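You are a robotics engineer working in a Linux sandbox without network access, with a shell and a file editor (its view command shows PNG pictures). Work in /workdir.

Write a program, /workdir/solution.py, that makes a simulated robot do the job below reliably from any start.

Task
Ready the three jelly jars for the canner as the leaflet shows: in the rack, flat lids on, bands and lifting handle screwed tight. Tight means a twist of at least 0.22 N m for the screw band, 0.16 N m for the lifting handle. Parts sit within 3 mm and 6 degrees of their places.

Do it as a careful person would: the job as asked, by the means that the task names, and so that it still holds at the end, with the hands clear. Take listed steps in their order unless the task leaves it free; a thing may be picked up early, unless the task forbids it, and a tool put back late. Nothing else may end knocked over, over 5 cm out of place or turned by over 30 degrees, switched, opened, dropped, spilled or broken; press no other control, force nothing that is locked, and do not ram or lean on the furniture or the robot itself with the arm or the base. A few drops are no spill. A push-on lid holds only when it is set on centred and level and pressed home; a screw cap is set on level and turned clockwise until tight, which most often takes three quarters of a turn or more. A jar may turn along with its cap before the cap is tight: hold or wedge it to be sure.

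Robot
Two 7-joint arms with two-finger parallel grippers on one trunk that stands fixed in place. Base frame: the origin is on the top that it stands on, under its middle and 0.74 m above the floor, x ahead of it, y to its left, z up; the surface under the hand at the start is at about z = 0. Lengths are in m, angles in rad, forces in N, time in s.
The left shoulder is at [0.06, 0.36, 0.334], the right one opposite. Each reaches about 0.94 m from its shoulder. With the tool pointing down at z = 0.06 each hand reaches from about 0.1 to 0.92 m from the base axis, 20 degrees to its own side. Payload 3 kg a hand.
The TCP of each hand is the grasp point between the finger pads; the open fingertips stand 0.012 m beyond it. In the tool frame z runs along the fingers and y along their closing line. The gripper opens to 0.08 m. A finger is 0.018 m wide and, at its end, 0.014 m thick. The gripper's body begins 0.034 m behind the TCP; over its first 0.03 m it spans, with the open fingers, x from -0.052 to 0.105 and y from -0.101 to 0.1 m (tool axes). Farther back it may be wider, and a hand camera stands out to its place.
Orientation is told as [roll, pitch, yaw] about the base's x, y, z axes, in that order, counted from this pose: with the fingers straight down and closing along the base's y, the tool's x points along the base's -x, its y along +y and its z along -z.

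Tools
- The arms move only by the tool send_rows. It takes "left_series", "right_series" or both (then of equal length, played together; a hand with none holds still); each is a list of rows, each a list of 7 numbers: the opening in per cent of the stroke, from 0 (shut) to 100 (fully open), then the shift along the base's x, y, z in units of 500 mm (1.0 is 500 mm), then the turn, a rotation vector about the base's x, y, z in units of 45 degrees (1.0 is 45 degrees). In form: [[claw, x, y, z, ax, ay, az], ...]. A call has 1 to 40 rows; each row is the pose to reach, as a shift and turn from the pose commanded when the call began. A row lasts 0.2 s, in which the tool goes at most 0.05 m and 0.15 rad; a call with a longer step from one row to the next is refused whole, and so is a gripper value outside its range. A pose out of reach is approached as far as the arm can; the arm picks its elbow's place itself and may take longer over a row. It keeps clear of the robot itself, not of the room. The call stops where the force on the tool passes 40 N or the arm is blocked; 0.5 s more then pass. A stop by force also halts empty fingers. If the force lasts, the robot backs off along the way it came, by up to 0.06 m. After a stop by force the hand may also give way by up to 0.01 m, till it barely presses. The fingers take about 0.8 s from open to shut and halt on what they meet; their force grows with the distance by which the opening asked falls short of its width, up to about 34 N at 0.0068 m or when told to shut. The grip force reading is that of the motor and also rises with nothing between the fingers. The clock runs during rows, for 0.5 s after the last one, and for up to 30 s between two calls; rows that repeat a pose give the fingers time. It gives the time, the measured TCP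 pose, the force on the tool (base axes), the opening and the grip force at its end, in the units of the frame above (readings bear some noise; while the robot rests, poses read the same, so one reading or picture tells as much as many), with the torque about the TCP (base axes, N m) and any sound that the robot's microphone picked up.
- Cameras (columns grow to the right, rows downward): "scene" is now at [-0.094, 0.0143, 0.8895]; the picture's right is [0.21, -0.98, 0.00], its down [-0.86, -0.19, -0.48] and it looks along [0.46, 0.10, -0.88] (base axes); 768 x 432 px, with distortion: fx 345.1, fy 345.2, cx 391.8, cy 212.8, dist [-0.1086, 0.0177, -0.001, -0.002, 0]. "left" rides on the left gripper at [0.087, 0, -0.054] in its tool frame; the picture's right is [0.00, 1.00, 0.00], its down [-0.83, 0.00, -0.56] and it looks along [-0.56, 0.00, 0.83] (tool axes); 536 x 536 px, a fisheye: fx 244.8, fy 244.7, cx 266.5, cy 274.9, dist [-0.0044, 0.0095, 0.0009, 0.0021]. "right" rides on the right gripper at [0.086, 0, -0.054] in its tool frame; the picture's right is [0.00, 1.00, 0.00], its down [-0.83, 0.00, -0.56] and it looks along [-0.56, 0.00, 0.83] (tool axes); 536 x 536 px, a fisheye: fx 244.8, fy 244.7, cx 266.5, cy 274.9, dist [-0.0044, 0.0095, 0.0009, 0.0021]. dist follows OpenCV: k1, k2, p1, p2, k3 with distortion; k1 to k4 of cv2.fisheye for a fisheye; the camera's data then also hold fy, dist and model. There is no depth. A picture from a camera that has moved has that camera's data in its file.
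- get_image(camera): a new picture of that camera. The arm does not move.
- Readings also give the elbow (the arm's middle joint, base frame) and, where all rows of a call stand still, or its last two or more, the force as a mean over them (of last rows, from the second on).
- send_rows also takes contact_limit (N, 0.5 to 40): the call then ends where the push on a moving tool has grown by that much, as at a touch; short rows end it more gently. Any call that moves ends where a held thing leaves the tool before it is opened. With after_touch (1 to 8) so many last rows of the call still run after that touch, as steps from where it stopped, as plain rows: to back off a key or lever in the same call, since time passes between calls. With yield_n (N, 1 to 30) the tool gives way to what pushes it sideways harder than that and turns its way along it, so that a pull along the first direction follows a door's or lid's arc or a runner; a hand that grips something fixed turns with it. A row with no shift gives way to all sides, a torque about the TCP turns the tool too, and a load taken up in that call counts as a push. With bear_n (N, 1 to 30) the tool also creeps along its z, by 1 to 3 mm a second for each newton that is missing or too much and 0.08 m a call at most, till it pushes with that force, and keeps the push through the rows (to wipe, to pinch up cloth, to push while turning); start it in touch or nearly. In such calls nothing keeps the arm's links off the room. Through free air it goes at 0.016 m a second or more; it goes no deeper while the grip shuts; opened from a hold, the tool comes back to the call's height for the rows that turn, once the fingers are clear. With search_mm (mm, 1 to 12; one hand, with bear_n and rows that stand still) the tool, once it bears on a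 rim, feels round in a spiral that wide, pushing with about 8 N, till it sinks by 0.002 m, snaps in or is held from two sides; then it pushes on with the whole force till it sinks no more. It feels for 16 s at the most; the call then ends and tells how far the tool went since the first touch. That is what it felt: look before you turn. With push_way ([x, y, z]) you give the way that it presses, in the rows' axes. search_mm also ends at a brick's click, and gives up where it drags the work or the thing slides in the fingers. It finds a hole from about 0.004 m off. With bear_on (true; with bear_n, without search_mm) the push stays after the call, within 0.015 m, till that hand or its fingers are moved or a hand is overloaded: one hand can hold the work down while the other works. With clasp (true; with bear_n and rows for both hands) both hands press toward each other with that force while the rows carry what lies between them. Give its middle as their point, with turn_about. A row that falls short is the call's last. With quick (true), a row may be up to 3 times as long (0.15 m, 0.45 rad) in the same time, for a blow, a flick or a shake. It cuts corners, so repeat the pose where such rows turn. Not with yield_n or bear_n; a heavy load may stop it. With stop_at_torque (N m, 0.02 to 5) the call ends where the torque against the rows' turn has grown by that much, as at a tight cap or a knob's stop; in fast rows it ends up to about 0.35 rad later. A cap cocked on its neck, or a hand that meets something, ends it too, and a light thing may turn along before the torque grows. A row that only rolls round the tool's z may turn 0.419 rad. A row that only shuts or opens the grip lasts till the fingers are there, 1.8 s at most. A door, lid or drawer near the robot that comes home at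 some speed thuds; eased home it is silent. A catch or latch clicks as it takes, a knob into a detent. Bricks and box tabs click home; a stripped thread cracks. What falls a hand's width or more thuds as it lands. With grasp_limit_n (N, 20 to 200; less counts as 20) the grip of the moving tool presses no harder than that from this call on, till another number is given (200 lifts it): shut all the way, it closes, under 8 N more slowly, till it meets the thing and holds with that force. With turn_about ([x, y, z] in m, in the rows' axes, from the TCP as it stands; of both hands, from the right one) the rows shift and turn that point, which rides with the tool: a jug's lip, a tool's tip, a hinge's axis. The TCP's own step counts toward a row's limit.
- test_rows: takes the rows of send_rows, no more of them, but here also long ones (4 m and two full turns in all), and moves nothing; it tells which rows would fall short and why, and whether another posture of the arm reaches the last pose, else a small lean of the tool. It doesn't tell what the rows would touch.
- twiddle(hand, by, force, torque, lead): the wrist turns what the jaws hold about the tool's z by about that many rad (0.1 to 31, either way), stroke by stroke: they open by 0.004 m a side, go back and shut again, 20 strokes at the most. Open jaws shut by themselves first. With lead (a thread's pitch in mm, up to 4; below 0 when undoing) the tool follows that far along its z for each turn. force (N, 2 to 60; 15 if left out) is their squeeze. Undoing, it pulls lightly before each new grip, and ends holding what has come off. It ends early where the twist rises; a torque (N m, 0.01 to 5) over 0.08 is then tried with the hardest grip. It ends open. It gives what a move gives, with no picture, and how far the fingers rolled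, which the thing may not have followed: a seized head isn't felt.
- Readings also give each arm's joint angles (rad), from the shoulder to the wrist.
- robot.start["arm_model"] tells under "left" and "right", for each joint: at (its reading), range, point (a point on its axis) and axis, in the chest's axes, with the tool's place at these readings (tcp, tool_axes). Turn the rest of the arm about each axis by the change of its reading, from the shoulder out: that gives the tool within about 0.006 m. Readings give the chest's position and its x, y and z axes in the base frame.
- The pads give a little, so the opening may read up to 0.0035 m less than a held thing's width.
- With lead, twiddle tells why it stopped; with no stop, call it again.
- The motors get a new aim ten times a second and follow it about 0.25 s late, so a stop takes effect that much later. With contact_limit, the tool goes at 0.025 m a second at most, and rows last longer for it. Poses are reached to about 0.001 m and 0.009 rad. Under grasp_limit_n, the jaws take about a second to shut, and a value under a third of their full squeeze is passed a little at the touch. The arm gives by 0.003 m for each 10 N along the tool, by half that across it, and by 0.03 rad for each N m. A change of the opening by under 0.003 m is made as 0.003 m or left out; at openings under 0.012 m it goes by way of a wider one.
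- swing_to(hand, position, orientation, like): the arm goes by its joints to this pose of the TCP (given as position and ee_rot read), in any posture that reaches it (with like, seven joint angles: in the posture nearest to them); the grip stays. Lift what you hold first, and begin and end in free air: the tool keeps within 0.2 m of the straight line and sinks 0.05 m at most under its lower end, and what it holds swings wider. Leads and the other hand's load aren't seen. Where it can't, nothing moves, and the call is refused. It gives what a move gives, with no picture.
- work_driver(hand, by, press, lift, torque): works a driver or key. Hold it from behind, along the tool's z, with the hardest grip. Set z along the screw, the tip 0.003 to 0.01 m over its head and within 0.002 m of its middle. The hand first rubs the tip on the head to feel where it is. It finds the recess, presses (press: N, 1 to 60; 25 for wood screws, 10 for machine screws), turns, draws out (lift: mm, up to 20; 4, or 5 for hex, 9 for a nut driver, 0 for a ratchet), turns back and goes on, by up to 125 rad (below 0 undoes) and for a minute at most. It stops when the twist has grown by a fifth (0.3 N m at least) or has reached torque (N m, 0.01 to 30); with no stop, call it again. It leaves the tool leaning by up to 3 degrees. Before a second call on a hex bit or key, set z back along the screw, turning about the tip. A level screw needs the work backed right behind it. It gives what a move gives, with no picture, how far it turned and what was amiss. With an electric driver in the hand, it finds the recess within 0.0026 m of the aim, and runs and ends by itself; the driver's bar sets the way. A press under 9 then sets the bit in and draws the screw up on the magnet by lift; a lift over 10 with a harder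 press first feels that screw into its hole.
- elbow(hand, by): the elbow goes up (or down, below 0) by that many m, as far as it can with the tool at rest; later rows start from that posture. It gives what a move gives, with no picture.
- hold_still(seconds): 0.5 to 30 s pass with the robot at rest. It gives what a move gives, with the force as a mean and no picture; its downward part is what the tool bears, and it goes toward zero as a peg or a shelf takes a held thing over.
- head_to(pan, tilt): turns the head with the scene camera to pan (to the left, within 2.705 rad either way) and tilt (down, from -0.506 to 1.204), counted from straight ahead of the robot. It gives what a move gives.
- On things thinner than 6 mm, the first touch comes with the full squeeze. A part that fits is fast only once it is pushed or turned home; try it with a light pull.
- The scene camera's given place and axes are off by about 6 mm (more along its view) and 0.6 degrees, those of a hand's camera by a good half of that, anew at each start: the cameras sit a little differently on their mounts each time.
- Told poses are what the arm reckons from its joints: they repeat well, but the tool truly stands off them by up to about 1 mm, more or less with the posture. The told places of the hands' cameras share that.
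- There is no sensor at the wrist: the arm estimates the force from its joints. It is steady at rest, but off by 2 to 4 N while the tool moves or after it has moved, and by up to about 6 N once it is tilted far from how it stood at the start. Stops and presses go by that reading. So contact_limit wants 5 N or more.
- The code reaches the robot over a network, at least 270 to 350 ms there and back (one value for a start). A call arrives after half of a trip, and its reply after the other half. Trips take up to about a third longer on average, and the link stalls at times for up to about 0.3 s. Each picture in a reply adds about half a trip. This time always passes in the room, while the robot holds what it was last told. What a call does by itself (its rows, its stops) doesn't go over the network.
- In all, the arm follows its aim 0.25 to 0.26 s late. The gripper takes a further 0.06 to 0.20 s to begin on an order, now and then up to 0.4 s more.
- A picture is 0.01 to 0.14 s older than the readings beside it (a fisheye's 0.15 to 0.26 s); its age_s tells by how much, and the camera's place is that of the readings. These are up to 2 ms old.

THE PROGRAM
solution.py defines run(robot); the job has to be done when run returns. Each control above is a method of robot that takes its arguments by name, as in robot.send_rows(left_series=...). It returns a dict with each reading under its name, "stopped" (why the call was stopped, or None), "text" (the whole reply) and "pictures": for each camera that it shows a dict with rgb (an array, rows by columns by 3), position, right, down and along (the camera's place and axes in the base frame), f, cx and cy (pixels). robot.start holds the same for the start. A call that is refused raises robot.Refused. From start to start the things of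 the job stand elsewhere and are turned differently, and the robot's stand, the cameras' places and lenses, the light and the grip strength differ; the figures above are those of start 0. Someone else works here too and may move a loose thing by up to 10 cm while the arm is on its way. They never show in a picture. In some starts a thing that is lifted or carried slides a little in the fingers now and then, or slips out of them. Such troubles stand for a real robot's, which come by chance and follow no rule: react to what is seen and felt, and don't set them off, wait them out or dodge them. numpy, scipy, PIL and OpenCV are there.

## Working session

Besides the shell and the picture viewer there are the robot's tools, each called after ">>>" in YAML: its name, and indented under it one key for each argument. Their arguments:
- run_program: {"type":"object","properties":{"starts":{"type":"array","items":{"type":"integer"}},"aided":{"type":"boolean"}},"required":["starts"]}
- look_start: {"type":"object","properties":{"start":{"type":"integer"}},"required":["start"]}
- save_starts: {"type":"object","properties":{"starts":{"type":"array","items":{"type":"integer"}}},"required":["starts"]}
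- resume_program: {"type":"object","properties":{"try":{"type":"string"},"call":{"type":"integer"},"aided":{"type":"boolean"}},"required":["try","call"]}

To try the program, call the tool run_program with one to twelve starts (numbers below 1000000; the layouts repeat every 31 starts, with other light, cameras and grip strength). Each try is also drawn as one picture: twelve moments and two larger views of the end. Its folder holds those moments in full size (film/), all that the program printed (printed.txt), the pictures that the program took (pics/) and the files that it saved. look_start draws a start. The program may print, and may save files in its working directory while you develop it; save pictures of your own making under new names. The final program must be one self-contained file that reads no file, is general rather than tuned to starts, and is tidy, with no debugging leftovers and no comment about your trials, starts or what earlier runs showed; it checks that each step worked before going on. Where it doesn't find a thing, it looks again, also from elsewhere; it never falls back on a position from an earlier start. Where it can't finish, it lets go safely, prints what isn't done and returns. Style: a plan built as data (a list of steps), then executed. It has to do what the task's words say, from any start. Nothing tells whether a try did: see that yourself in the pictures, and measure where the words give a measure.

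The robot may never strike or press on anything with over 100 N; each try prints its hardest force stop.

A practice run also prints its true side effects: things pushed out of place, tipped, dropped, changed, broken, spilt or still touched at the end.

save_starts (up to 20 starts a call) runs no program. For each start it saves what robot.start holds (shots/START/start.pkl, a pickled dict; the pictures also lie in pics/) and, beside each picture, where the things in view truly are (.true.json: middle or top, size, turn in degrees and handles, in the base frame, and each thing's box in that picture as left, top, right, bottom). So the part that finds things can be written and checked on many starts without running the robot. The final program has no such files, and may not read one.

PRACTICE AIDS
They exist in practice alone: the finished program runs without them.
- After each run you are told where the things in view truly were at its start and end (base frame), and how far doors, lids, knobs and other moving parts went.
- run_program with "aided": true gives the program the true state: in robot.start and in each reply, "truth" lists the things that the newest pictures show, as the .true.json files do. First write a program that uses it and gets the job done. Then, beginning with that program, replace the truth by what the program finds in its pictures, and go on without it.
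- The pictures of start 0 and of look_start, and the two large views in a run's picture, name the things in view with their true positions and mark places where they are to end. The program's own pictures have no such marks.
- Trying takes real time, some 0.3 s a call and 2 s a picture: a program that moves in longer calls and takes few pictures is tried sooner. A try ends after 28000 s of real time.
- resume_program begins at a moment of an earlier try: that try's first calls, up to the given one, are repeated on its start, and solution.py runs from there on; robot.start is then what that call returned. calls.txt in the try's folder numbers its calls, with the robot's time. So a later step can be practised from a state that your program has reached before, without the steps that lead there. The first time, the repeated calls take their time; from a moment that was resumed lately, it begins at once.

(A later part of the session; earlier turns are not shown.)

>>> run_program:
  starts: [33,35,36,41,45,49,38,60]
  aided: true

```text
start 33: the program ran to its end; ended at 718 s after 349 calls; force stops 0; side effects: none; picture: runs/030_start33/film.png
truly, at the start (base frame, m): canning rack middle [0.352, 0.19, 0.013], turned -90.0 degrees; currant jelly jar middle [0.231, 0.475, 0.031], turned 44.0 degrees; flat lid middle [0.268, 0.008, 0.029], turned -97.0 degrees; currant jelly jar middle [0.426, 0.286, 0.027], turned -171.0 degrees; flat lid middle [0.355, -0.002, 0.029], turned -97.0 degrees; currant jelly jar middle [0.415, 0.436, 0.043], turned 30.0 degrees; flat lid middle [0.442, -0.013, 0.029], turned -97.0 degrees; lifting handle middle [0.317, 0.417, 0.024], turned -115.0 degrees; screw band middle [0.257, -0.122, 0.019], turned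 130.0 degrees; screw band middle [0.345, -0.088, 0.02], turned -97.0 degrees; screw band middle [0.432, -0.098, 0.02], turned -97.0 degrees; canning leaflet middle [0.629, 0.187, 0.133], turned -91.0 degrees; yellow t-shirt middle [0.537, -0.285, 0.006], its own corners (two of the hem, then the upper outer ends) [[0.371, -0.409, 0.002], [0.703, -0.409, 0.002], [0.605, -0.306, 0.005], [0.468, -0.301, 0.005]], the middle of its top edge [0.537, -0.385, 0.006], 51% lying open; lid board middle [0.35, -0.045, 0.014], turned -97.0 degrees; jar board middle [0.361, 0.395, 0.02], turned -85.0 degrees
truly, at the end (base frame, m): canning rack middle [0.349, 0.195, 0.013], turned -81.0 degrees; currant jelly jar middle [0.316, 0.236, 0.034], turned 177.0 degrees; flat lid middle [0.268, 0.008, 0.029], turned -97.0 degrees; currant jelly jar middle [0.331, 0.146, 0.034], turned 90.0 degrees; flat lid middle [0.355, -0.002, 0.029], turned -97.0 degrees; currant jelly jar middle [0.401, 0.202, 0.034], turned 8.0 degrees; flat lid middle [0.442, -0.013, 0.029], turned -97.0 degrees; lifting handle middle [0.349, 0.195, 0.076], turned -87.0 degrees; screw band middle [0.257, -0.122, 0.019], turned 130.0 degrees; screw band middle [0.345, -0.088, 0.02], turned -97.0 degrees; screw band middle [0.432, -0.098, 0.02], turned -97.0 degrees; jar board middle [0.361, 0.395, 0.02], turned -85.0 degrees; yellow t-shirt middle [0.537, -0.285, 0.006], its own corners (two of the hem, then the upper outer ends) [[0.371, -0.409, 0.002], [0.703, -0.409, 0.002], [0.605, -0.306, 0.005], [0.468, -0.301, 0.005]], the middle of its top edge [0.537, -0.385, 0.006], 51% lying open
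Trying again: the left arm has no way to put the handle down
The jars are ready for the canner.

start 35: the program ran to its end; ended at 705 s after 321 calls; force stops 0; side effects: none; picture: runs/030_start35/film.png
truly, at the start (base frame, m): canning rack middle [0.352, 0.19, 0.013], turned -90.0 degrees; currant jelly jar middle [0.217, 0.473, 0.031], turned -115.0 degrees; flat lid middle [0.253, 0.013, 0.029], turned -86.0 degrees; currant jelly jar middle [0.325, 0.509, 0.027], turned 14.0 degrees; flat lid middle [0.341, 0.019, 0.029], turned -86.0 degrees; currant jelly jar middle [0.417, 0.502, 0.026], turned -170.0 degrees; flat lid middle [0.429, 0.025, 0.029], turned -86.0 degrees; lifting handle middle [0.51, 0.444, 0.019], turned -60.0 degrees; screw band middle [0.262, -0.119, 0.018], turned -180.0 degrees; screw band middle [0.347, -0.067, 0.02], turned -86.0 degrees; screw band middle [0.476, -0.089, 0.016], turned 75.0 degrees; canning leaflet middle [0.641, 0.18, 0.133], turned -90.0 degrees; jar board middle [0.362, 0.39, 0.02], turned -90.0 degrees; yellow t-shirt middle [0.537, -0.285, 0.006], its own corners (two of the hem, then the upper outer ends) [[0.371, -0.409, 0.002], [0.703, -0.409, 0.002], [0.605, -0.306, 0.005], [0.468, -0.301, 0.005]], the middle of its top edge [0.537, -0.385, 0.006], 51% lying open; lid board middle [0.344, -0.024, 0.014], turned -86.0 degrees
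truly, at the end (base frame, m): canning rack middle [0.348, 0.189, 0.013], turned -90.0 degrees; currant jelly jar middle [0.4, 0.19, 0.034], turned 110.0 degrees; flat lid middle [0.253, 0.013, 0.029], turned -86.0 degrees; currant jelly jar middle [0.322, 0.234, 0.034], turned -122.0 degrees; flat lid middle [0.341, 0.019, 0.029], turned -86.0 degrees; currant jelly jar middle [0.323, 0.144, 0.034], turned 124.0 degrees; flat lid middle [0.429, 0.025, 0.029], turned -86.0 degrees; lifting handle middle [0.348, 0.189, 0.076], turned -60.0 degrees; screw band middle [0.262, -0.119, 0.018], turned -180.0 degrees; screw band middle [0.347, -0.067, 0.02], turned -86.0 degrees; screw band middle [0.476, -0.089, 0.016], turned 75.0 degrees; jar board middle [0.363, 0.39, 0.02], turned -90.0 degrees; yellow t-shirt middle [0.537, -0.285, 0.006], its own corners (two of the hem, then the upper outer ends) [[0.371, -0.409, 0.002], [0.703, -0.409, 0.002], [0.605, -0.306, 0.005], [0.468, -0.301, 0.005]], the middle of its top edge [0.537, -0.385, 0.006], 51% lying open
Trying again: the fingers did not close on the handle
The jars are ready for the canner.

start 36: the program ran to its end; ended at 547 s after 246 calls; force stops 0; side effects: none; picture: runs/030_start36/film.png
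truly, at the start (base frame, m): canning rack middle [0.352, -0.06, 0.013], turned -90.0 degrees; currant jelly jar middle [0.233, 0.154, 0.043], turned -123.0 degrees; flat lid middle [0.261, -0.238, 0.029], turned -89.0 degrees; currant jelly jar middle [0.329, 0.14, 0.043], turned -90.0 degrees; flat lid middle [0.349, -0.236, 0.029], turned -89.0 degrees; currant jelly jar middle [0.445, 0.252, 0.027], turned -174.0 degrees; flat lid middle [0.437, -0.234, 0.029], turned -89.0 degrees; lifting handle middle [0.454, 0.071, 0.019], turned -146.0 degrees; screw band middle [0.213, -0.332, 0.017], turned 30.0 degrees; screw band middle [0.351, -0.322, 0.02], turned -89.0 degrees; screw band middle [0.424, -0.332, 0.02], turned 180.0 degrees; canning leaflet middle [0.64, -0.137, 0.133], turned -90.0 degrees; yellow t-shirt middle [0.537, -0.535, 0.006], its own corners (two of the hem, then the upper outer ends) [[0.371, -0.659, 0.002], [0.703, -0.659, 0.002], [0.605, -0.556, 0.005], [0.468, -0.551, 0.005]], the middle of its top edge [0.537, -0.635, 0.006], 51% lying open; jar board middle [0.362, 0.14, 0.02], turned -90.0 degrees; lid board middle [0.35, -0.279, 0.014], turned -89.0 degrees
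truly, at the end (base frame, m): canning rack middle [0.348, -0.061, 0.013], turned -90.0 degrees; currant jelly jar middle [0.322, -0.015, 0.034], turned -123.0 degrees; flat lid middle [0.261, -0.238, 0.029], turned -89.0 degrees; currant jelly jar middle [0.4, -0.06, 0.034], turned -135.0 degrees; flat lid middle [0.349, -0.236, 0.029], turned -89.0 degrees; currant jelly jar middle [0.322, -0.105, 0.034], turned 127.0 degrees; flat lid middle [0.437, -0.234, 0.029], turned -89.0 degrees; lifting handle middle [0.348, -0.061, 0.076], turned -120.0 degrees; screw band middle [0.213, -0.332, 0.017], turned 30.0 degrees; screw band middle [0.351, -0.322, 0.02], turned -89.0 degrees; screw band middle [0.424, -0.332, 0.02], turned 180.0 degrees; yellow t-shirt middle [0.537, -0.535, 0.006], its own corners (two of the hem, then the upper outer ends) [[0.371, -0.659, 0.002], [0.703, -0.659, 0.002], [0.605, -0.556, 0.005], [0.468, -0.551, 0.005]], the middle of its top edge [0.537, -0.635, 0.006], 51% lying open; jar board middle [0.362, 0.14, 0.02], turned -90.0 degrees; lid board middle [0.35, -0.279, 0.014], turned -89.0 degrees
The jars are ready for the canner.

start 41: the program ran to its end; ended at 525 s after 256 calls; force stops 0; side effects: none; picture: runs/030_start41/film.png
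truly, at the start (base frame, m): canning rack middle [0.352, 0.19, 0.013], turned -90.0 degrees; currant jelly jar middle [0.221, 0.487, 0.031], turned -165.0 degrees; flat lid middle [0.276, 0.003, 0.029], turned -92.0 degrees; currant jelly jar middle [0.326, 0.378, 0.043], turned -90.0 degrees; flat lid middle [0.364, 0.0, 0.029], turned -92.0 degrees; currant jelly jar middle [0.411, 0.378, 0.043], turned -90.0 degrees; flat lid middle [0.452, -0.002, 0.029], turned -92.0 degrees; lifting handle middle [0.415, 0.437, 0.019], turned -137.0 degrees; screw band middle [0.244, -0.088, 0.02], turned 43.0 degrees; screw band middle [0.337, -0.09, 0.02], turned 25.0 degrees; screw band middle [0.475, -0.077, 0.02], turned -73.0 degrees; yellow t-shirt middle [0.537, -0.285, 0.006], its own corners (two of the hem, then the upper outer ends) [[0.371, -0.409, 0.002], [0.703, -0.409, 0.002], [0.605, -0.306, 0.005], [0.468, -0.301, 0.005]], the middle of its top edge [0.537, -0.385, 0.006], 51% lying open; canning leaflet middle [0.633, 0.129, 0.133], turned -92.0 degrees; jar board middle [0.359, 0.378, 0.02], turned -90.0 degrees; lid board middle [0.363, -0.043, 0.014], turned -92.0 degrees
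truly, at the end (base frame, m): canning rack middle [0.352, 0.191, 0.013], turned -90.0 degrees; currant jelly jar middle [0.327, 0.145, 0.034], turned 87.0 degrees; flat lid middle [0.276, 0.003, 0.029], turned -92.0 degrees; currant jelly jar middle [0.404, 0.192, 0.034], turned -120.0 degrees; flat lid middle [0.364, 0.0, 0.029], turned -92.0 degrees; currant jelly jar middle [0.326, 0.236, 0.034], turned 30.0 degrees; flat lid middle [0.452, -0.002, 0.029], turned -92.0 degrees; lifting handle middle [0.352, 0.191, 0.076], turned -61.0 degrees; screw band middle [0.244, -0.088, 0.02], turned 43.0 degrees; screw band middle [0.337, -0.09, 0.02], turned 25.0 degrees; screw band middle [0.475, -0.077, 0.02], turned -73.0 degrees; jar board middle [0.359, 0.378, 0.02], turned -90.0 degrees; yellow t-shirt middle [0.537, -0.285, 0.006], its own corners (two of the hem, then the upper outer ends) [[0.371, -0.409, 0.002], [0.703, -0.409, 0.002], [0.605, -0.306, 0.005], [0.468, -0.301, 0.005]], the middle of its top edge [0.537, -0.385, 0.006], 51% lying open
The jars are ready for the canner.

start 45: the program ran to its end; ended at 516 s after 244 calls; force stops 0; side effects: none; picture: runs/030_start45/film.png
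truly, at the start (base frame, m): canning rack middle [0.352, 0.19, 0.013], turned -90.0 degrees; currant jelly jar middle [0.226, 0.492, 0.027], turned -173.0 degrees; flat lid middle [0.264, -0.002, 0.029], turned -90.0 degrees; currant jelly jar middle [0.33, 0.342, 0.043], turned 110.0 degrees; flat lid middle [0.352, -0.002, 0.029], turned -90.0 degrees; currant jelly jar middle [0.418, 0.361, 0.043], turned -66.0 degrees; flat lid middle [0.44, -0.002, 0.029], turned -90.0 degrees; lifting handle middle [0.355, 0.443, 0.019], turned 156.0 degrees; screw band middle [0.223, -0.093, 0.02], turned 94.0 degrees; screw band middle [0.301, -0.118, 0.02], turned 162.0 degrees; screw band middle [0.495, -0.077, 0.016], turned 74.0 degrees; canning leaflet middle [0.63, 0.237, 0.133], turned -89.0 degrees; yellow t-shirt middle [0.537, -0.285, 0.006], its own corners (two of the hem, then the upper outer ends) [[0.371, -0.409, 0.002], [0.703, -0.409, 0.002], [0.605, -0.306, 0.005], [0.468, -0.301, 0.005]], the middle of its top edge [0.537, -0.385, 0.006], 51% lying open; lid board middle [0.352, -0.045, 0.014], turned -90.0 degrees; jar board middle [0.361, 0.386, 0.02], turned -87.0 degrees
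truly, at the end (base frame, m): canning rack middle [0.346, 0.189, 0.013], turned -90.0 degrees; currant jelly jar middle [0.32, 0.144, 0.034], turned -71.0 degrees; flat lid middle [0.264, -0.002, 0.029], turned -90.0 degrees; currant jelly jar middle [0.398, 0.189, 0.034], turned 125.0 degrees; flat lid middle [0.352, -0.002, 0.029], turned -90.0 degrees; currant jelly jar middle [0.32, 0.235, 0.034], turned -66.0 degrees; flat lid middle [0.44, -0.002, 0.029], turned -90.0 degrees; lifting handle middle [0.346, 0.189, 0.076], turned -106.0 degrees; screw band middle [0.223, -0.093, 0.02], turned 94.0 degrees; screw band middle [0.301, -0.118, 0.02], turned 162.0 degrees; screw band middle [0.495, -0.077, 0.016], turned 74.0 degrees; jar board middle [0.361, 0.386, 0.02], turned -87.0 degrees; yellow t-shirt middle [0.537, -0.285, 0.006], its own corners (two of the hem, then the upper outer ends) [[0.371, -0.409, 0.002], [0.703, -0.409, 0.002], [0.605, -0.306, 0.005], [0.468, -0.301, 0.005]], the middle of its top edge [0.537, -0.385, 0.006], 51% lying open
The jars are ready for the canner.

start 49: the program ran to its end; ended at 902 s after 410 calls; force stops 0; side effects: none; picture: runs/030_start49/film.png
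truly, at the start (base frame, m): canning rack middle [0.352, -0.01, 0.013], turned -90.0 degrees; currant jelly jar middle [0.151, 0.153, 0.027], turned -85.0 degrees; flat lid middle [0.28, -0.203, 0.029], turned -99.0 degrees; currant jelly jar middle [0.315, 0.26, 0.038], turned 101.0 degrees; flat lid middle [0.367, -0.216, 0.029], turned -99.0 degrees; currant jelly jar middle [0.414, 0.19, 0.043], turned -90.0 degrees; flat lid middle [0.454, -0.229, 0.029], turned -99.0 degrees; lifting handle middle [0.495, 0.131, 0.019], turned -143.0 degrees; screw band middle [0.25, -0.325, 0.02], turned -100.0 degrees; screw band middle [0.359, -0.328, 0.02], turned -170.0 degrees; screw band middle [0.441, -0.314, 0.02], turned -99.0 degrees; canning leaflet middle [0.632, -0.01, 0.133], turned -90.0 degrees; lid board middle [0.36, -0.259, 0.014], turned -99.0 degrees; yellow t-shirt middle [0.537, -0.485, 0.006], its own corners (two of the hem, then the upper outer ends) [[0.371, -0.609, 0.002], [0.703, -0.609, 0.002], [0.605, -0.506, 0.005], [0.468, -0.501, 0.005]], the middle of its top edge [0.537, -0.585, 0.006], 51% lying open; jar board middle [0.362, 0.19, 0.02], turned -90.0 degrees
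truly, at the end (base frame, m): canning rack middle [0.344, -0.005, 0.013], turned -90.0 degrees; currant jelly jar middle [0.318, -0.05, 0.034], turned 65.0 degrees; flat lid middle [0.28, -0.203, 0.029], turned -99.0 degrees; currant jelly jar middle [0.318, 0.04, 0.034], turned -114.0 degrees; flat lid middle [0.367, -0.216, 0.029], turned -99.0 degrees; currant jelly jar middle [0.396, -0.006, 0.034], turned -76.0 degrees; flat lid middle [0.454, -0.229, 0.029], turned -99.0 degrees; lifting handle middle [0.344, -0.005, 0.076], turned 68.0 degrees; screw band middle [0.25, -0.325, 0.02], turned -100.0 degrees; screw band middle [0.359, -0.328, 0.02], turned -170.0 degrees; screw band middle [0.441, -0.314, 0.02], turned -99.0 degrees; yellow t-shirt middle [0.537, -0.485, 0.006], its own corners (two of the hem, then the upper outer ends) [[0.371, -0.609, 0.002], [0.703, -0.609, 0.002], [0.605, -0.506, 0.005], [0.468, -0.501, 0.005]], the middle of its top edge [0.537, -0.585, 0.006], 51% lying open; jar board middle [0.362, 0.19, 0.02], turned -90.0 degrees
Trying again: the handle does not sit in its place
The jars are ready for the canner.

start 38: the program ran to its end; ended at 508 s after 228 calls; force stops 0; side effects: none; picture: runs/030_start38/film.png
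truly, at the start (base frame, m): canning rack middle [0.352, -0.01, 0.013], turned -90.0 degrees; currant jelly jar middle [0.262, 0.288, 0.031], turned 169.0 degrees; flat lid middle [0.255, -0.212, 0.029], turned -85.0 degrees; currant jelly jar middle [0.28, 0.183, 0.043], turned 47.0 degrees; flat lid middle [0.342, -0.204, 0.029], turned -85.0 degrees; currant jelly jar middle [0.421, 0.219, 0.043], turned -11.0 degrees; flat lid middle [0.43, -0.196, 0.029], turned -85.0 degrees; lifting handle middle [0.504, 0.251, 0.013], turned 65.0 degrees; screw band middle [0.235, -0.332, 0.016], turned -6.0 degrees; screw band middle [0.35, -0.29, 0.02], turned -85.0 degrees; screw band middle [0.437, -0.336, 0.016], turned 125.0 degrees; yellow t-shirt middle [0.537, -0.485, 0.006], its own corners (two of the hem, then the upper outer ends) [[0.371, -0.609, 0.002], [0.703, -0.609, 0.002], [0.605, -0.506, 0.005], [0.468, -0.501, 0.005]], the middle of its top edge [0.537, -0.585, 0.006], 51% lying open; canning leaflet middle [0.623, -0.092, 0.133], turned -88.0 degrees; lid board middle [0.346, -0.247, 0.014], turned -85.0 degrees
truly, at the end (base frame, m): canning rack middle [0.35, -0.008, 0.013], turned -88.0 degrees; currant jelly jar middle [0.325, -0.054, 0.034], turned -160.0 degrees; flat lid middle [0.255, -0.212, 0.029], turned -85.0 degrees; currant jelly jar middle [0.402, -0.006, 0.034], turned 35.0 degrees; flat lid middle [0.342, -0.204, 0.029], turned -85.0 degrees; currant jelly jar middle [0.323, 0.036, 0.034], turned -38.0 degrees; flat lid middle [0.43, -0.196, 0.029], turned -85.0 degrees; lifting handle middle [0.35, -0.008, 0.076], turned -97.0 degrees; screw band middle [0.235, -0.332, 0.016], turned -6.0 degrees; screw band middle [0.35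, -0.29, 0.02], turned -85.0 degrees; screw band middle [0.437, -0.336, 0.016], turned 125.0 degrees; yellow t-shirt middle [0.537, -0.485, 0.006], its own corners (two of the hem, then the upper outer ends) [[0.371, -0.609, 0.002], [0.703, -0.609, 0.002], [0.605, -0.506, 0.005], [0.468, -0.501, 0.005]], the middle of its top edge [0.537, -0.585, 0.006], 51% lying open; jar board middle [0.362, 0.19, 0.02], turned -90.0 degrees
The jars are ready for the canner.

start 60: the program ran to its end; ended at 417 s after 212 calls; force stops 0; side effects: none; picture: runs/030_start60/film.png
truly, at the start (base frame, m): canning rack middle [0.352, -0.11, 0.013], turned -90.0 degrees; currant jelly jar middle [0.206, 0.16, 0.031], turned 58.0 degrees; flat lid middle [0.293, -0.315, 0.029], turned -89.0 degrees; currant jelly jar middle [0.299, 0.077, 0.043], turned 70.0 degrees; flat lid middle [0.381, -0.313, 0.029], turned -89.0 degrees; currant jelly jar middle [0.414, 0.082, 0.043], turned -90.0 degrees; flat lid middle [0.469, -0.31, 0.029], turned -89.0 degrees; lifting handle middle [0.492, 0.082, 0.072], turned -90.0 degrees; screw band middle [0.273, -0.426, 0.02], turned -178.0 degrees; screw band middle [0.384, -0.399, 0.02], turned -89.0 degrees; screw band middle [0.479, -0.404, 0.02], turned 172.0 degrees; canning leaflet middle [0.632, -0.11, 0.133], turned -90.0 degrees; yellow t-shirt middle [0.537, -0.585, 0.006], its own corners (two of the hem, then the upper outer ends) [[0.371, -0.709, 0.002], [0.703, -0.709, 0.002], [0.605, -0.606, 0.005], [0.468, -0.601, 0.005]], the middle of its top edge [0.537, -0.685, 0.006], 51% lying open; lid board middle [0.382, -0.356, 0.014], turned -89.0 degrees; jar board middle [0.362, 0.082, 0.02], turned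 -90.0 degrees
truly, at the end (base frame, m): canning rack middle [0.346, -0.108, 0.013], turned -89.0 degrees; currant jelly jar middle [0.321, -0.154, 0.034], turned -151.0 degrees; flat lid middle [0.293, -0.315, 0.029], turned -89.0 degrees; currant jelly jar middle [0.398, -0.108, 0.034], turned 25.0 degrees; flat lid middle [0.381, -0.313, 0.029], turned -89.0 degrees; currant jelly jar middle [0.32, -0.063, 0.034], turned 105.0 degrees; flat lid middle [0.469, -0.31, 0.029], turned -89.0 degrees; lifting handle middle [0.346, -0.108, 0.076], turned 7.0 degrees; screw band middle [0.273, -0.426, 0.02], turned -178.0 degrees; screw band middle [0.384, -0.399, 0.02], turned -89.0 degrees; screw band middle [0.479, -0.404, 0.02], turned 172.0 degrees; yellow t-shirt middle [0.537, -0.585, 0.006], its own corners (two of the hem, then the upper outer ends) [[0.371, -0.709, 0.002], [0.703, -0.709, 0.002], [0.605, -0.606, 0.005], [0.468, -0.601, 0.005]], the middle of its top edge [0.537, -0.685, 0.006], 51% lying open; jar board middle [0.362, 0.082, 0.02], turned -90.0 degrees; lid board middle [0.382, -0.356, 0.014], turned -89.0 degrees
The jars are ready for the canner.
```

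```bash
cd /workdir; for s in 33 35 36 41; do echo "== $s"; awk '/STEP lifting handle onto/{f=1} f' runs/030_start$s/log.txt | grep -a "PLAN\|PECK\|high\|TROUBLE\|ERR rack\|placed?\|sighted\| rim \[\|STEP\|over its" | sed 's/  */ /g' | cut -c1-130 | head -50; done
```

```text
== 33
STEP lifting handle onto the stud
PLAN handle [0.3183 0.4177 0.0253] tilt 86 3
 rack rim [ 0.7 -1.7] 0.8411
 ERR rack [-0.4 -1.4 -0. ] tilt 0.0 true 0 [0.352, 0.19, 0.013] -90.0
 rim [0.0561 0.2264] [ 0.4684 -0.0116 0.1939]
 rim [ 0.1199 -0.0638] [0.2479 0.0866 0.2957]
 rim [-0.1037 -0.1467] [0.1612 0.1382 0.2509]
 sighted (0.4 -2.7 1.3 p0.3 r-0.3) tip moved [ 1.6 -3. -0.3] 0.60
 ERR handle sighted [-1.7 -1.3 -0.5] tilt 2.7 true 1 [0.351, 0.19, 0.145] -59.0
PECK [0. 0.] before [ 0.4 0.2 15.7] after [ 0.8 -0. 0. ] push 0.1
PECK [1.5 0. ] before [ 1.4 -0.3 16.1] after [ 2.5 -1.2 -1.3] push 8.8
PECK [0. 1.5] before [-0. 1. 15.6] after [ 0.8 0.6 -1.6] push 7.9
PECK [-1.5 0. ] before [-1.4 0.1 15.7] after [-0.5 -1.8 -1.8] push 8.4
PECK [-0. -1.5] before [-0.1 -1.5 16.3] after [ 0.8 -1.8 8.1] push 6.5
PECK [2.5 0. ] before [ 2.3 0.1 15.9] after [ 2.5 -0.2 8.2] push 7.4
PECK [0. 2.5] before [-0.2 2.8 16.2] after [0.4 2.3 8.2] push 7.9
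PECK [-2.5 0. ] before [-1.8 -0.8 15.8] after [-1.9 -1.9 -2.1] push 4.7
PECK [-0. -2.5] before [-0.6 -3. 16.7] after [-0.2 -2.9 7.7] push 8.4
PECK [3.5 0. ] before [ 3.4 -0.4 15.8] after [ 3.5 -0.5 7.7] push 7.7
PECK [0. 3.5] before [ 0.1 3.3 15.6] after [0.8 3.2 7.8] push 7.2
PECK [-3.5 0. ] before [-3.2 -0.2 16.3] after [-2.7 -0.9 -2.4] push 5.1
PECK [-0. -3.5] before [-0. -3.1 15.2] after [ 0.3 -3.4 7.2] push 7.7
 rack rim [-3.5 4.8] 0.8058
 ERR rack [ 0.1 -0.6 -0. ] tilt 0.0 true 0 [0.348, 0.194, 0.013] -83.0
 rim [-0.1817 -0.4936] [0.1615 0.1365 0.2496]
 rim [0.1419 0.6074] [ 0.4028 -0.0012 0.2503]
 rim [ 0.2379 -0.2601] [0.2799 0.0616 0.2955]
 sighted (-2.7 2.1 -2.1 p-0.6 r0.3) tip moved [-1.6 4.5 3. ] 0.57
 ERR handle sighted [-1.7 -1. 0.9] tilt 3.0 true 2 [0.354, 0.192, 0.147] -48.0
TROUBLE the left arm has no way to put the handle down 
STEP lifting handle onto the stud
PLAN handle [0.3701 0.5789 0.0112] tilt 85 3
 rack rim [0.342 0.182] 0.8202
 ERR rack [ 0.5 -0.4 -0. ] tilt 0.0 true 0 [0.348, 0.194, 0.013] -83.0
 rim [0.2107 0.0174] [0.2094 0.0547 0.25 ]
 rim [ 0.8007 -0.2302] [ 0.4933 -0.0556 0.2195]
 rim [-1.1 -0.1] [0.1523 0.1926 0.2503]
 sighted (0.3 0.5 -0.5 p0.7 r-0.4) tip moved [ 0.1 -1.8 0.2] 0.56
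 ERR handle sighted [-1.1 0.1 0.9] tilt 0.9 true 2 [0.35, 0.192, 0.144] -90.0
PECK [0. 0.] before [ 0.6 -0.2 16.4] after [-0.4 0.1 1.7] push 8.2
PECK [1.5 0. ] before [ 1.2 0.1 15.7] after [0.8 0.4 1.6] push 4.5
PECK [0. 1.5] before [ 0.1 1.4 15.6] after [0. 1. 1.7] push 3.2
PECK [-1.5 0. ] before [-0.9 -0.5 16. ] after [-0.9 -0.5 15.9] push -1.3
PECK [-0. -1.5] before [-0.1 -1.5 16.3] after [-0.2 -1.5 16.5] push -2.2
PECK [2.5 0. ] before [ 2.4 0.4 15.4] after [ 2.2 0.3 16.2] push -1.4
PECK [0. 2.5] before [-0. 2.2 15.9] after [-0. 2.1 15.7] push -1.1
PECK [-2.5 0. ] before [-2.5 -0.3 16.2] after [-2.6 -0.3 16.4] push -1.7
PECK [-0. -2.5] before [-0.2 -1.9 16.6] after [-0.4 -1.9 16.6] push -2.1
PECK [3.5 0. ] before [ 3.8 -0.2 14.6] after [ 4.1 -0.5 11.2] push 7.1
PECK [0. 3.5] before [ 0.3 3.5 16.5] after [ 1. 3.5 11.2] push 7.7
== 35
STEP lifting handle onto the stud
PLAN handle [0.5117 0.4452 0.0209] tilt 77 3
PLAN handle [0.5117 0.4452 0.0209] tilt 77 None
TROUBLE the fingers did not close on the handle 
STEP lifting handle onto the stud
PLAN handle [0.514 0.4453 0.0191] tilt 78 3
PLAN handle [0.514 0.4453 0.0191] tilt 78 None
STEP lifting handle onto the stud
PLAN handle [0.3707 0.6813 0.0137] tilt 85 3
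 rack rim [ 1.3 -1.8] 0.8421
 ERR rack [-0.7 -0.9 -0. ] tilt 0.0 true 0 [0.352, 0.19, 0.013] -90.0
 rim [ 0.3163 -0.0426] [0.2122 0.0495 0.2486]
 rim [ 0.2027 -0.1281] [ 0.4288 -0.0873 0.2178]
 rim [-0.5751 0.2398] [0.1527 0.1877 0.2491]
 sighted (-0.2 0.4 2.7 p0.7 r0.2) tip moved [-2.7 -1.6 -2.1] 0.70
 ERR handle sighted [-0.2 -0.4 -0.1] tilt 0.8 true 1 [0.348, 0.19, 0.143] -60.0
PECK [0. 0.] before [-1.1 0.2 16.1] after [-1.2 0.2 0.2] push 5.7
PECK [1.5 0. ] before [ 1.6 -0.1 16.1] after [ 2.2 -0.3 9.9] push 6.0
PECK [0. 1.5] before [-0.7 1.9 16.3] after [-0.8 1.3 0.1] push -0.6
PECK [-1.5 0. ] before [-1.5 0.2 15.9] after [-1.9 0.2 0.3] push 5.9
PECK [-0. -1.5] before [ 0.2 -1.3 16.2] after [ 0.3 -1.5 9.9] push 6.3
PECK [2.5 0. ] before [ 2.6 0.2 15.8] after [2.9 0. 9.9] push 5.8
PECK [0. 2.5] before [-0.4 2.6 15.8] after [-0.2 2.8 9.8] push 7.1
PECK [-2.5 0. ] before [-2.2 0.1 16.5] after [-2.3 0.6 0.1] push 8.7
PECK [-0. -2.5] before [-0.1 -2.3 15.9] after [ 0.8 -1.9 10.1] push 5.7
PECK [3.5 0. ] before [ 3.2 0.7 15.6] after [3.6 0.3 9.8] push 7.7
PECK [0. 3.5] before [-0.1 3.4 16.7] after [-0. 3.4 9.8] push 3.6
PECK [-3.5 0. ] before [-3.5 -0.2 16.2] after [-3.8 0.2 0.4] push -0.6
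PECK [-0. -3.5] before [ 0.1 -3. 15.8] after [-0.5 -3.6 10.1] push 8.2
 rack rim [-5. 0.2] 0.8575
 ERR rack [-0.7 -0.8 -0. ] tilt 0.0 true 0 [0.347, 0.19, 0.013] -90.0
 rim [ 0.0565 -0.1161] [0.1613 0.1355 0.2489]
 rim [-0.0468 -0.0742] [ 0.3546 -0.0539 0.2875]
 rim [0.2117 0.0979] [ 0.4989 -0.059 0.2178]
 sighted (-1.7 -2.3 1.1 p-0.8 r-1.8) tip moved [ 0.6 -1.9 0.2] 0.66
 ERR handle sighted [-1. -0.5 -0.2] tilt 2.5 true 0 [0.351, 0.189, 0.145] -60.0
 ERR handle over its place [-0.6 -0.8 -0.3] tilt 0.2 true 2 [0.347, 0.19, 0.093] -60.0
 high 0.0001
 placed? handle off [-0.2 -1.5] moved [-0.6 -1.1] score 0.63 tipped 0.68 tilt 1.3
== 36
STEP lifting handle onto the stud
PLAN handle [0.4567 0.0686 0.0152] tilt 80 3
 rack rim [ 0.545 -0.9997] 0.8828
 ERR rack [ 0.2 -0.3 -0. ] tilt 0.0 true 0 [0.352, -0.06, 0.013] -90.0
 rim [0.1881 0.1584] [ 0.4976 -0.3076 0.2199]
 rim [ 0.3267 -0.6969] [ 0.2271 -0.1882 0.3448]
 rim [-0.7 1.2] [0.1176 0.0011 0.2899]
 sighted (2.1 -1.0 -0.5 p15.4 r-0.7) tip moved [-19. -21.3 -2.9] 0.74
 ERR handle sighted [-0.6 0.8 -0.1] tilt 2.5 true 2 [0.354, -0.059, 0.146] -45.0
PECK [0. 0.] before [-0.1 0.4 15.4] after [-0.7 0.2 0.4] push 6.1
PECK [1.5 0. ] before [ 1.7 -0. 15.8] after [ 1.9 0.2 10. ] push 6.3
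PECK [0. 1.5] before [ 0.3 1.7 15.9] after [-0.5 1.2 0.4] push 7.1
PECK [-1.5 0. ] before [-1.2 -0. 16.1] after [-1. -0.6 0.5] push 6.9
PECK [-0. -1.5] before [-0. -1.3 16.4] after [ 1.2 -1.2 0.4] push 7.7
PECK [2.5 0. ] before [ 2.6 0. 15.3] after [ 3.1 -0.3 10.2] push 7.3
PECK [0. 2.5] before [-0.8 2.1 15.3] after [-0. 1.9 10.3] push 6.7
PECK [-2.5 0. ] before [-2.5 0.1 16.9] after [-2.2 -0.2 0.3] push 7.9
PECK [-0. -2.5] before [ 0.4 -2.2 16.4] after [ 0.2 -2.7 10.2] push 7.5
PECK [3.5 0. ] before [ 4.1 0.4 16.4] after [ 4. -0.2 10.3] push 8.4
PECK [0. 3.5] before [-0.2 3.7 16.7] after [ 0.6 3.4 10.3] push 7.2
PECK [-3.5 0. ] before [-3.2 0.5 16.1] after [-2.7 -0.7 0.5] push 6.3
PECK [-0. -3.5] before [ 0.1 -3.8 15.6] after [ 0.2 -4.4 10.1] push 6.4
 rack rim [-6.2 0.6] 0.8514
 ERR rack [-0. -0.7 -0. ] tilt 0.0 true 0 [0.346, -0.059, 0.013] -90.0
 rim [-0.2605 0.4901] [ 0.162 -0.0108 0.2507]
 rim [ 0.3009 -0.054 ] [ 0.127 -0.1236 0.1933]
 rim [ 0.114 -0.3343] [ 0.4289 -0.3374 0.2197]
 sighted (-2.1 0.3 2.8 p-1.7 r0.1) tip moved [-0.1224 -0.0766 -0.9176] 0.64
 ERR handle sighted [-1.4 1.6 -0.8] tilt 1.7 true 1 [0.352, -0.061, 0.145] -119.0
 ERR handle over its place [-1.5 1.2 -1. ] tilt 0.4 true 1 [0.347, -0.06, 0.093] -120.0
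 high -0.0002
 placed? handle off [ 0.417 -0.5097] moved [ 0.142 -0.7472] score 0.54 tipped 0.61 tilt 2.3
 rack rim [ 2.2 -1.6] 0.8968
 ERR rack [ 0.2 -0.2 -0. ] tilt 0.0 true 0 [0.348, -0.061, 0.013] -90.0
 placed? handle off [-0.7212 0.4013] moved [-1.1 0.9] score 0.75 tipped 0.75 tilt 0.6
== 41
STEP lifting handle onto the stud
PLAN handle [0.4156 0.4359 0.0189] tilt 92 3
 rack rim [ 0.0985 -0.6339] 0.8534
 ERR rack [-0.6 0. -0. ] tilt 0.0 true 0 [0.352, 0.19, 0.013] -90.0
 rim [0.3169 0.2825] [0.2122 0.0522 0.2498]
 rim [ 0.2943 -0.3372] [ 0.4257 -0.0878 0.2196]
 rim [-0.445 -0.0036] [0.1618 0.1404 0.2506]
 sighted (0.9 1.0 -1.7 p1.8 r-0.7) tip moved [-0.3 -3.3 0.9] 0.65
 ERR handle sighted [ 1. -0.7 0.5] tilt 1.9 true 1 [0.351, 0.19, 0.145] -61.0
PECK [0. 0.] before [-0.3 0. 16.1] after [-0.1 0.2 1.3] push 7.0
PECK [1.5 0. ] before [ 1.2 0. 15.7] after [ 1.7 -0. 1.4] push 7.1
PECK [0. 1.5] before [ 0.2 1.3 16.1] after [ 0.1 1.8 11.3] push 7.3
PECK [-1.5 0. ] before [-1.4 -0.1 15.6] after [-1.3 -0.2 11.5] push 7.1
PECK [-0. -1.5] before [ 0.1 -1.6 15.7] after [ 0.6 -2.6 11.2] push 7.6
PECK [2.5 0. ] before [ 2.6 -0.1 16. ] after [ 2.7 -0.6 1.4] push 6.4
PECK [0. 2.5] before [ 0.3 2.6 16.5] after [ 0.4 2.4 11.3] push 6.8
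PECK [-2.5 0. ] before [-2. -0.8 15.9] after [-2.1 -0.7 11.3] push 7.7
PECK [-0. -2.5] before [-0.1 -2.7 15.6] after [ 0.8 -2.3 11.2] push 7.3
PECK [3.5 0. ] before [ 3.4 0.2 16.4] after [ 3.5 -1.1 1.4] push 6.9
PECK [0. 3.5] before [ 0.5 3.1 15.8] after [ 0.3 3.3 11.3] push 6.9
PECK [-3.5 0. ] before [-3.2 0.5 15.8] after [-2.9 0.2 11.3] push 6.6
PECK [-0. -3.5] before [ 0.1 -3.3 16.3] after [ 0.5 -3.3 11.6] push 6.6
 rack rim [0.1177 0.2502] 0.8392
 ERR rack [-0.5 0.3 -0. ] tilt 0.0 true 0 [0.352, 0.19, 0.013] -90.0
 rim [0.3024 0.5383] [0.2122 0.0515 0.2502]
 rim [ 0.9028 -0.6553] [ 0.4259 -0.0877 0.2197]
 rim [-0.6377 -0.1472] [0.1614 0.1391 0.2498]
 sighted (0.2 0.2 1.6 p0.4 r0.3) tip moved [-1.6 -0.3 -1.3] 0.63
 ERR handle sighted [ 0.5 -0.8 0.1] tilt 0.5 true 0 [0.35, 0.19, 0.144] -61.0
 ERR handle over its place [ 0.1 -1.2 -0.1] tilt 0.3 true 0 [0.352, 0.191, 0.092] -61.0
 high 0.0
 placed? handle off [-1.3 -0.7] moved [-2.4 -0.6] score 0.55 tipped 0.62 tilt 1.7
 rack rim [1.9 0.9] 0.5825
 ERR rack [ 1.4 0.2 -0. ] tilt 0.0 true 0 [0.352, 0.191, 0.013] -90.0
 placed? handle off [-1.4 -0.9] moved [-0.0562 -0.2526] score 0.58 tipped 0.58 tilt 0.3
```

```bash
cd /workdir; for s in 45 49 38 60; do echo "== $s"; awk '/STEP lifting handle onto/{f=1} f' runs/030_start$s/log.txt | grep -a "PLAN\|PECK\|high\|TROUBLE\|ERR rack\|placed?\|sighted\|STEP\|over its\|SLIP" | sed 's/  */ /g; s/before .* after//' | cut -c1-130 | head -70; done; awk '/STEP lifting handle onto/{f=1} f' runs/030_start33/log.txt | grep -a -A8 "PECK \[0.  1.5\] before \[0.1\|PECK \[0.  1.5\] before \[ 0.1" | sed 's/ q \[.*\]//; s/, /,/g' | cut -c1-300
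```

```text
== 45
STEP lifting handle onto the stud
PLAN handle [0.3539 0.4434 0.0217] tilt 92 3
 ERR rack [-0.5 -1.1 -0. ] tilt 0.0 true 0 [0.352, 0.191, 0.013] -90.0
 sighted (-2.1 -0.8 2.4 p-0.4 r-1.4) tip moved [-0.7 -3.6 -0.2] 0.61
 ERR handle sighted [-0.4 0.2 0.9] tilt 1.7 true 1 [0.349, 0.189, 0.144] -60.0
PECK [0. 0.]  [ 0.8 -0.8 0.5] push 8.8
PECK [1.5 0. ]  [ 2.5 -0.2 0.3] push 6.5
PECK [0. 1.5]  [0.4 0.4 0. ] push 5.4
PECK [-1.5 0. ]  [-1.3 -0.3 0. ] push 2.6
PECK [-0. -1.5]  [ 0.8 -1.3 9.8] push 7.3
PECK [2.5 0. ]  [ 2.9 -0.4 9.8] push 5.2
PECK [0. 2.5]  [0.4 2.3 9.5] push 7.8
PECK [-2.5 0. ]  [-1.6 -1.5 0. ] push 9.2
PECK [-0. -2.5]  [ 0.4 -2.2 9.6] push 8.6
PECK [3.5 0. ]  [ 3.7 -0.2 9.5] push 7.7
PECK [0. 3.5]  [0.3 3.6 9.4] push 5.9
PECK [-3.5 0. ]  [-2.7 -0.9 -0.3] push 6.4
PECK [-0. -3.5]  [-0.4 -3.4 9.4] push 7.2
 ERR rack [-1.3 -1.3 -0. ] tilt 0.0 true 0 [0.345, 0.191, 0.013] -90.0
 sighted (-3.5 1.3 0.6 p-0.1 r0.4) tip moved [-2.7 0.5 2. ] 0.72
 ERR handle sighted [-1.5 -0.3 1.2] tilt 0.6 true 1 [0.35, 0.19, 0.146] -106.0
 ERR handle over its place [-2.1 -0.1 1.8] tilt 0.4 true 1 [0.346, 0.19, 0.09] -106.0
 high 0.0017
 placed? handle off [-0.0121 -0.0781] moved [0.3 1. ] score 0.64 tipped 0.65 tilt 1.4
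 ERR rack [-0.1 0.6 -0. ] tilt 0.0 true 0 [0.346, 0.189, 0.013] -90.0
 placed? handle off [-0.8295 -0.2642] moved [-0.816 -0.1863] score 0.60 tipped 0.61 tilt 0.9
== 49
STEP lifting handle onto the stud
PLAN handle [0.4988 0.1282 0.0182] tilt 76 3
PLAN handle [0.4988 0.1282 0.0182] tilt 76 None
STEP lifting handle onto the stud
PLAN handle [0.5095 0.3774 0.014 ] tilt 85 3
 ERR rack [-0.4 3.4 -0. ] tilt 0.0 true 0 [0.352, -0.009, 0.013] -90.0
PECK [0. 0.]  [ 0.3 -0.1 10.4] push 5.5
PECK [1.5 0. ]  [ 1.1 -0.2 10.6] push 6.1
PECK [0. 1.5]  [-0.1 0.9 10.5] push 6.7
PECK [-1.5 0. ]  [-1.8 -0.2 10.4] push 5.3
PECK [-0. -1.5]  [-0.2 -2. 0.6] push 5.9
PECK [2.5 0. ]  [ 2.3 0.3 10.6] push 9.1
PECK [0. 2.5]  [-1. 2.7 10.6] push 8.1
PECK [-2.5 0. ]  [-2.6 -0.1 10.5] push 7.2
PECK [-0. -2.5]  [-0.3 -2.1 0.6] push 3.0
PECK [3.5 0. ]  [ 4.2 0.2 10.4] push 8.0
PECK [0. 3.5]  [ 0.2 3.5 10.4] push 6.4
PECK [-3.5 0. ]  [-3.9 -0. 10.3] push 6.8
PECK [-0. -3.5]  [-0.2 -3.9 0.8] push 5.6
 ERR rack [ 1.6 3.3 -0. ] tilt 0.0 true 0 [0.347, -0.006, 0.013] -90.0
 ERR handle over its place [ 2.3 -4.1 0.7] tilt 0.1 true 0 [0.347, 0.002, 0.091] -114.0
 high 0.0106
 ERR handle over its place [ 2.3 -3.6 0.5] tilt 0.1 true 0 [0.349, 0.001, 0.092] -114.0
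 high 0.0103
 ERR handle over its place [ 2.4 -3.6 0.2] tilt 0.2 true 0 [0.347, 0.003, 0.092] -114.0
 high 0.0009
 placed? handle off [ 2.1 -17.7] moved [ 1.5 -19.8] score 0.33 tipped 0.35 tilt 2.8
TROUBLE the handle does not sit in its place 
 ERR rack [-0.7 -1.1 -0. ] tilt 0.0 true 0 [0.347, -0.006, 0.013] -90.0
STEP lifting handle onto the stud
PLAN handle [0.3972 0.045 0.0121] tilt 89 3
 ERR rack [-0.8 -0.8 -0. ] tilt 0.0 true 0 [0.347, -0.006, 0.013] -90.0
 sighted (3.0 0.9 -2.5 p3.0 r-0.8) tip moved [-5.4 -2.1 -1.2] 0.64
 ERR handle sighted [-1.9 -1.4 1.2] tilt 3.6 true 3 [0.347, -0.008, 0.143] 82.0
PECK [0. 0.]  [-0.6 -1.2 8.5] push 7.1
PECK [1.5 0. ]  [-0.1 -1.1 9.2] push 6.7
PECK [0. 1.5]  [-0.1 1.6 10.3] push 9.7
PECK [-1.5 0. ]  [-2.4 -0.7 0.5] push 6.3
PECK [-0. -1.5]  [ 0.4 -1.3 10.1] push 10.1
PECK [2.5 0. ]  [ 2.8 -0.1 10.4] push 8.0
PECK [0. 2.5]  [ 0.8 2.5 10.2] push 7.7
PECK [-2.5 0. ]  [-2.9 -0.6 0.3] push 3.7
PECK [-0. -2.5]  [ 0.4 -3. 10.1] push 6.8
PECK [3.5 0. ]  [ 3.5 -0.3 9.9] push 6.5
PECK [0. 3.5]  [ 0.7 3.8 10.3] push 6.4
PECK [-3.5 0. ]  [-4.6 -0.7 -0. ] push 7.4
PECK [-0. -3.5]  [ 0.6 -3.8 9.8] push 8.5
 ERR rack [-2. -0.9 -0. ] tilt 0.0 true 0 [0.345, -0.004, 0.013] -89.0
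 sighted (0.6 -1.3 -0.8 p0.3 r-0.0) tip moved [-0.0662 -0.4584 -0.1197] 0.60
 ERR handle sighted [-0.8 0.3 0.4] tilt 0.9 true 1 [0.348, -0.007, 0.145] 68.0
 ERR handle over its place [-1.5 -0.3 0.1] tilt 0.2 true 2 [0.345, -0.005, 0.092] 68.0
 high 0.0004
 placed? handle off [ 3.1 -2. ] moved [ 2.2 -1.6] score 0.57 tipped 0.57 tilt 0.3
== 38
STEP lifting handle onto the stud
PLAN handle [0.5032 0.2523 0.0149] tilt 82 3
 ERR rack [-0.6 -0.6 -0. ] tilt 0.0 true 0 [0.354, -0.009, 0.013] -89.0
PECK [0. 0.]  [-0.3 0.5 -0.7] push 6.3
PECK [1.5 0. ]  [ 0. 0.2 -0.9] push 7.7
PECK [0. 1.5]  [-0.2 1.8 -0.5] push 6.9
PECK [-1.5 0. ]  [-1.5 0.8 -0.7] push 8.8
PECK [-0. -1.5]  [ 0.7 -2.3 9.2] push 7.5
PECK [2.5 0. ]  [ 2.7 -0.7 9.1] push 7.3
PECK [0. 2.5]  [-1.1 1.6 0.5] push -1.0
PECK [-2.5 0. ]  [-2. 0.3 -0.8] push 6.5
PECK [-0. -2.5]  [ 0.1 -3.3 8.9] push 7.5
PECK [3.5 0. ]  [ 3.7 -0.4 8.8] push 5.5
PECK [0. 3.5]  [0.3 2.1 9.1] push 7.5
PECK [-3.5 0. ]  [-3.1 0.1 -0.5] push 9.7
PECK [-0. -3.5]  [ 0. -4.3 9. ] push 7.4
 ERR rack [-1.2 0.2 -0. ] tilt 0.0 true 0 [0.35, -0.008, 0.013] -88.0
 ERR handle over its place [ 1.2 -2.1 -0.6] tilt 0.1 true 0 [0.348, -0.006, 0.093] -97.0
 high 0.0089
 ERR handle over its place [ 1.3 -2.4 -1.5] tilt 0.4 true 0 [0.35, -0.005, 0.093] -97.0
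 high 0.0091
 ERR handle over its place [ 0.8 -2.3 -0.9] tilt 0.1 true 1 [0.349, -0.004, 0.093] -97.0
 high 0.0089
 ERR handle over its place [ 0.9 -1.6 -1.2] tilt 0.2 true 1 [0.347, -0.004, 0.093] -97.0
 high 0.0087
 ERR handle over its place [ 0.6 -2. -0.9] tilt 0.2 true 1 [0.346, -0.006, 0.093] -97.0
 high 0.0089
 ERR handle over its place [ 0.6 -1.8 -1.1] tilt 0.1 true 1 [0.347, -0.008, 0.093] -97.0
 high 0.0089
 ERR handle over its place [ 0.9 -2.6 -1. ] tilt 0.3 true 1 [0.349, -0.007, 0.093] -97.0
 high -0.0009
 placed? handle off [-0.4435 -0.6504] moved [-1.7 0.8] score 0.56 tipped 0.66 tilt 4.5
 ERR rack [ 0.4 -0.4 -0. ] tilt 0.0 true 0 [0.35, -0.008, 0.013] -88.0
 placed? handle off [-1.2 -0.2] moved [-0.8238 0.4972] score 0.65 tipped 0.72 tilt 1.0
== 60
STEP lifting handle onto the stud
PLAN handle [0.4937 0.0812 0.072 ] tilt 0 3
 ERR rack [ 0.3 2.2 -0. ] tilt 0.0 true 0 [0.352, -0.11, 0.013] -90.0
 sighted (-0.1 -0.1 0.0 p1.0 r-0.1) tip moved [1.3 1.5 0. ] 0.75
 ERR handle sighted [ 0.4 0.4 -0.3] tilt 1.0 true 0 [0.352, -0.11, 0.145] 0.0
PECK [0. 0.]  [-0.1 0.1 0.4] push 3.8
PECK [1.5 0. ]  [ 2.2 0.6 10. ] push 7.4
PECK [0. 1.5]  [0. 1.3 0.1] push 6.9
PECK [-1.5 0. ]  [-1.4 0.1 0.1] push 10.3
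PECK [-0. -1.5]  [ 0.1 -0.6 9.9] push 8.5
PECK [2.5 0. ]  [3.1 1.1 9.6] push 7.3
PECK [0. 2.5]  [0.9 2.9 9.8] push 6.7
PECK [-2.5 0. ]  [-2. -0. 0.1] push 8.5
PECK [-0. -2.5]  [ 1. -1.4 9.8] push 7.0
PECK [3.5 0. ]  [4.5 1. 9.6] push 10.3
PECK [0. 3.5]  [0.8 4.3 9.8] push 6.6
PECK [-3.5 0. ]  [-3.2 0.3 0.2] push 5.7
PECK [-0. -3.5]  [ 1.3 -2.9 9.7] push 8.0
 ERR rack [-0.4 1.6 -0. ] tilt 0.0 true 0 [0.347, -0.109, 0.013] -90.0
 sighted (1.0 -0.2 0.6 p-0.3 r0.1) tip moved [-0.9 -1.5 -0.5] 0.75
 ERR handle sighted [-0.2 0.3 -0.6] tilt 0.6 true 1 [0.352, -0.109, 0.145] 6.0
 ERR handle over its place [-0.5 -0.3 -1.1] tilt 0.1 true 0 [0.347, -0.107, 0.093] 6.0
 high -0.0007
 placed? handle off [0.1675 0.2277] moved [0.6606 0.4708] score 0.56 tipped 0.69 tilt 1.4
 ERR rack [-0.2 -0.8 -0. ] tilt 0.0 true 0 [0.346, -0.108, 0.013] -89.0
 placed? handle off [0.1 1.3] moved [-0.1 1. ] score 0.63 tipped 0.68 tilt 0.8
PECK [0.  1.5] before [ 0.1  1.4 15.6] after [0.  1.  1.7] push 3.2
  #279 l 582.8 [0.3517,0.1968,0.1454] [-0.014,-0.684,-2.609] F [-1.2,-0.4,-1.1] Tz 0.07 w 0.0328 31.9 
  #280 l 584.0 [0.3498,0.1959,0.1453] [-0.014,-0.684,-2.609] F [-0.8,0.5,-1.2] Tz 0.04 w 0.0328 32.2 
     miss [-0.3342 -0.4662  0.0605]
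  #281 l 585.2 [0.3488,0.1958,0.1461] [-0.014,-0.684,-2.609] F [-1.2,0.1,-0.5] Tz 0.08 w 0.0328 31.5 
     miss [ 0.6658 -0.3662 -0.7395]
  #282 l 586.5 [0.3492,0.1947,0.1446] [-0.014,-0.684,-2.609] F [-0.6,-0.6,-1.6] Tz 0.04 w 0.0328 32.2 
     miss [0.2658 0.7338 0.7605]
  #283 l 587.8 [0.3501,0.1949,0.1454] [-0.014,-0.684,-2.609] F [-0.6,0.3,-1.3] Tz 0.11 w 0.0328 31.8 
```

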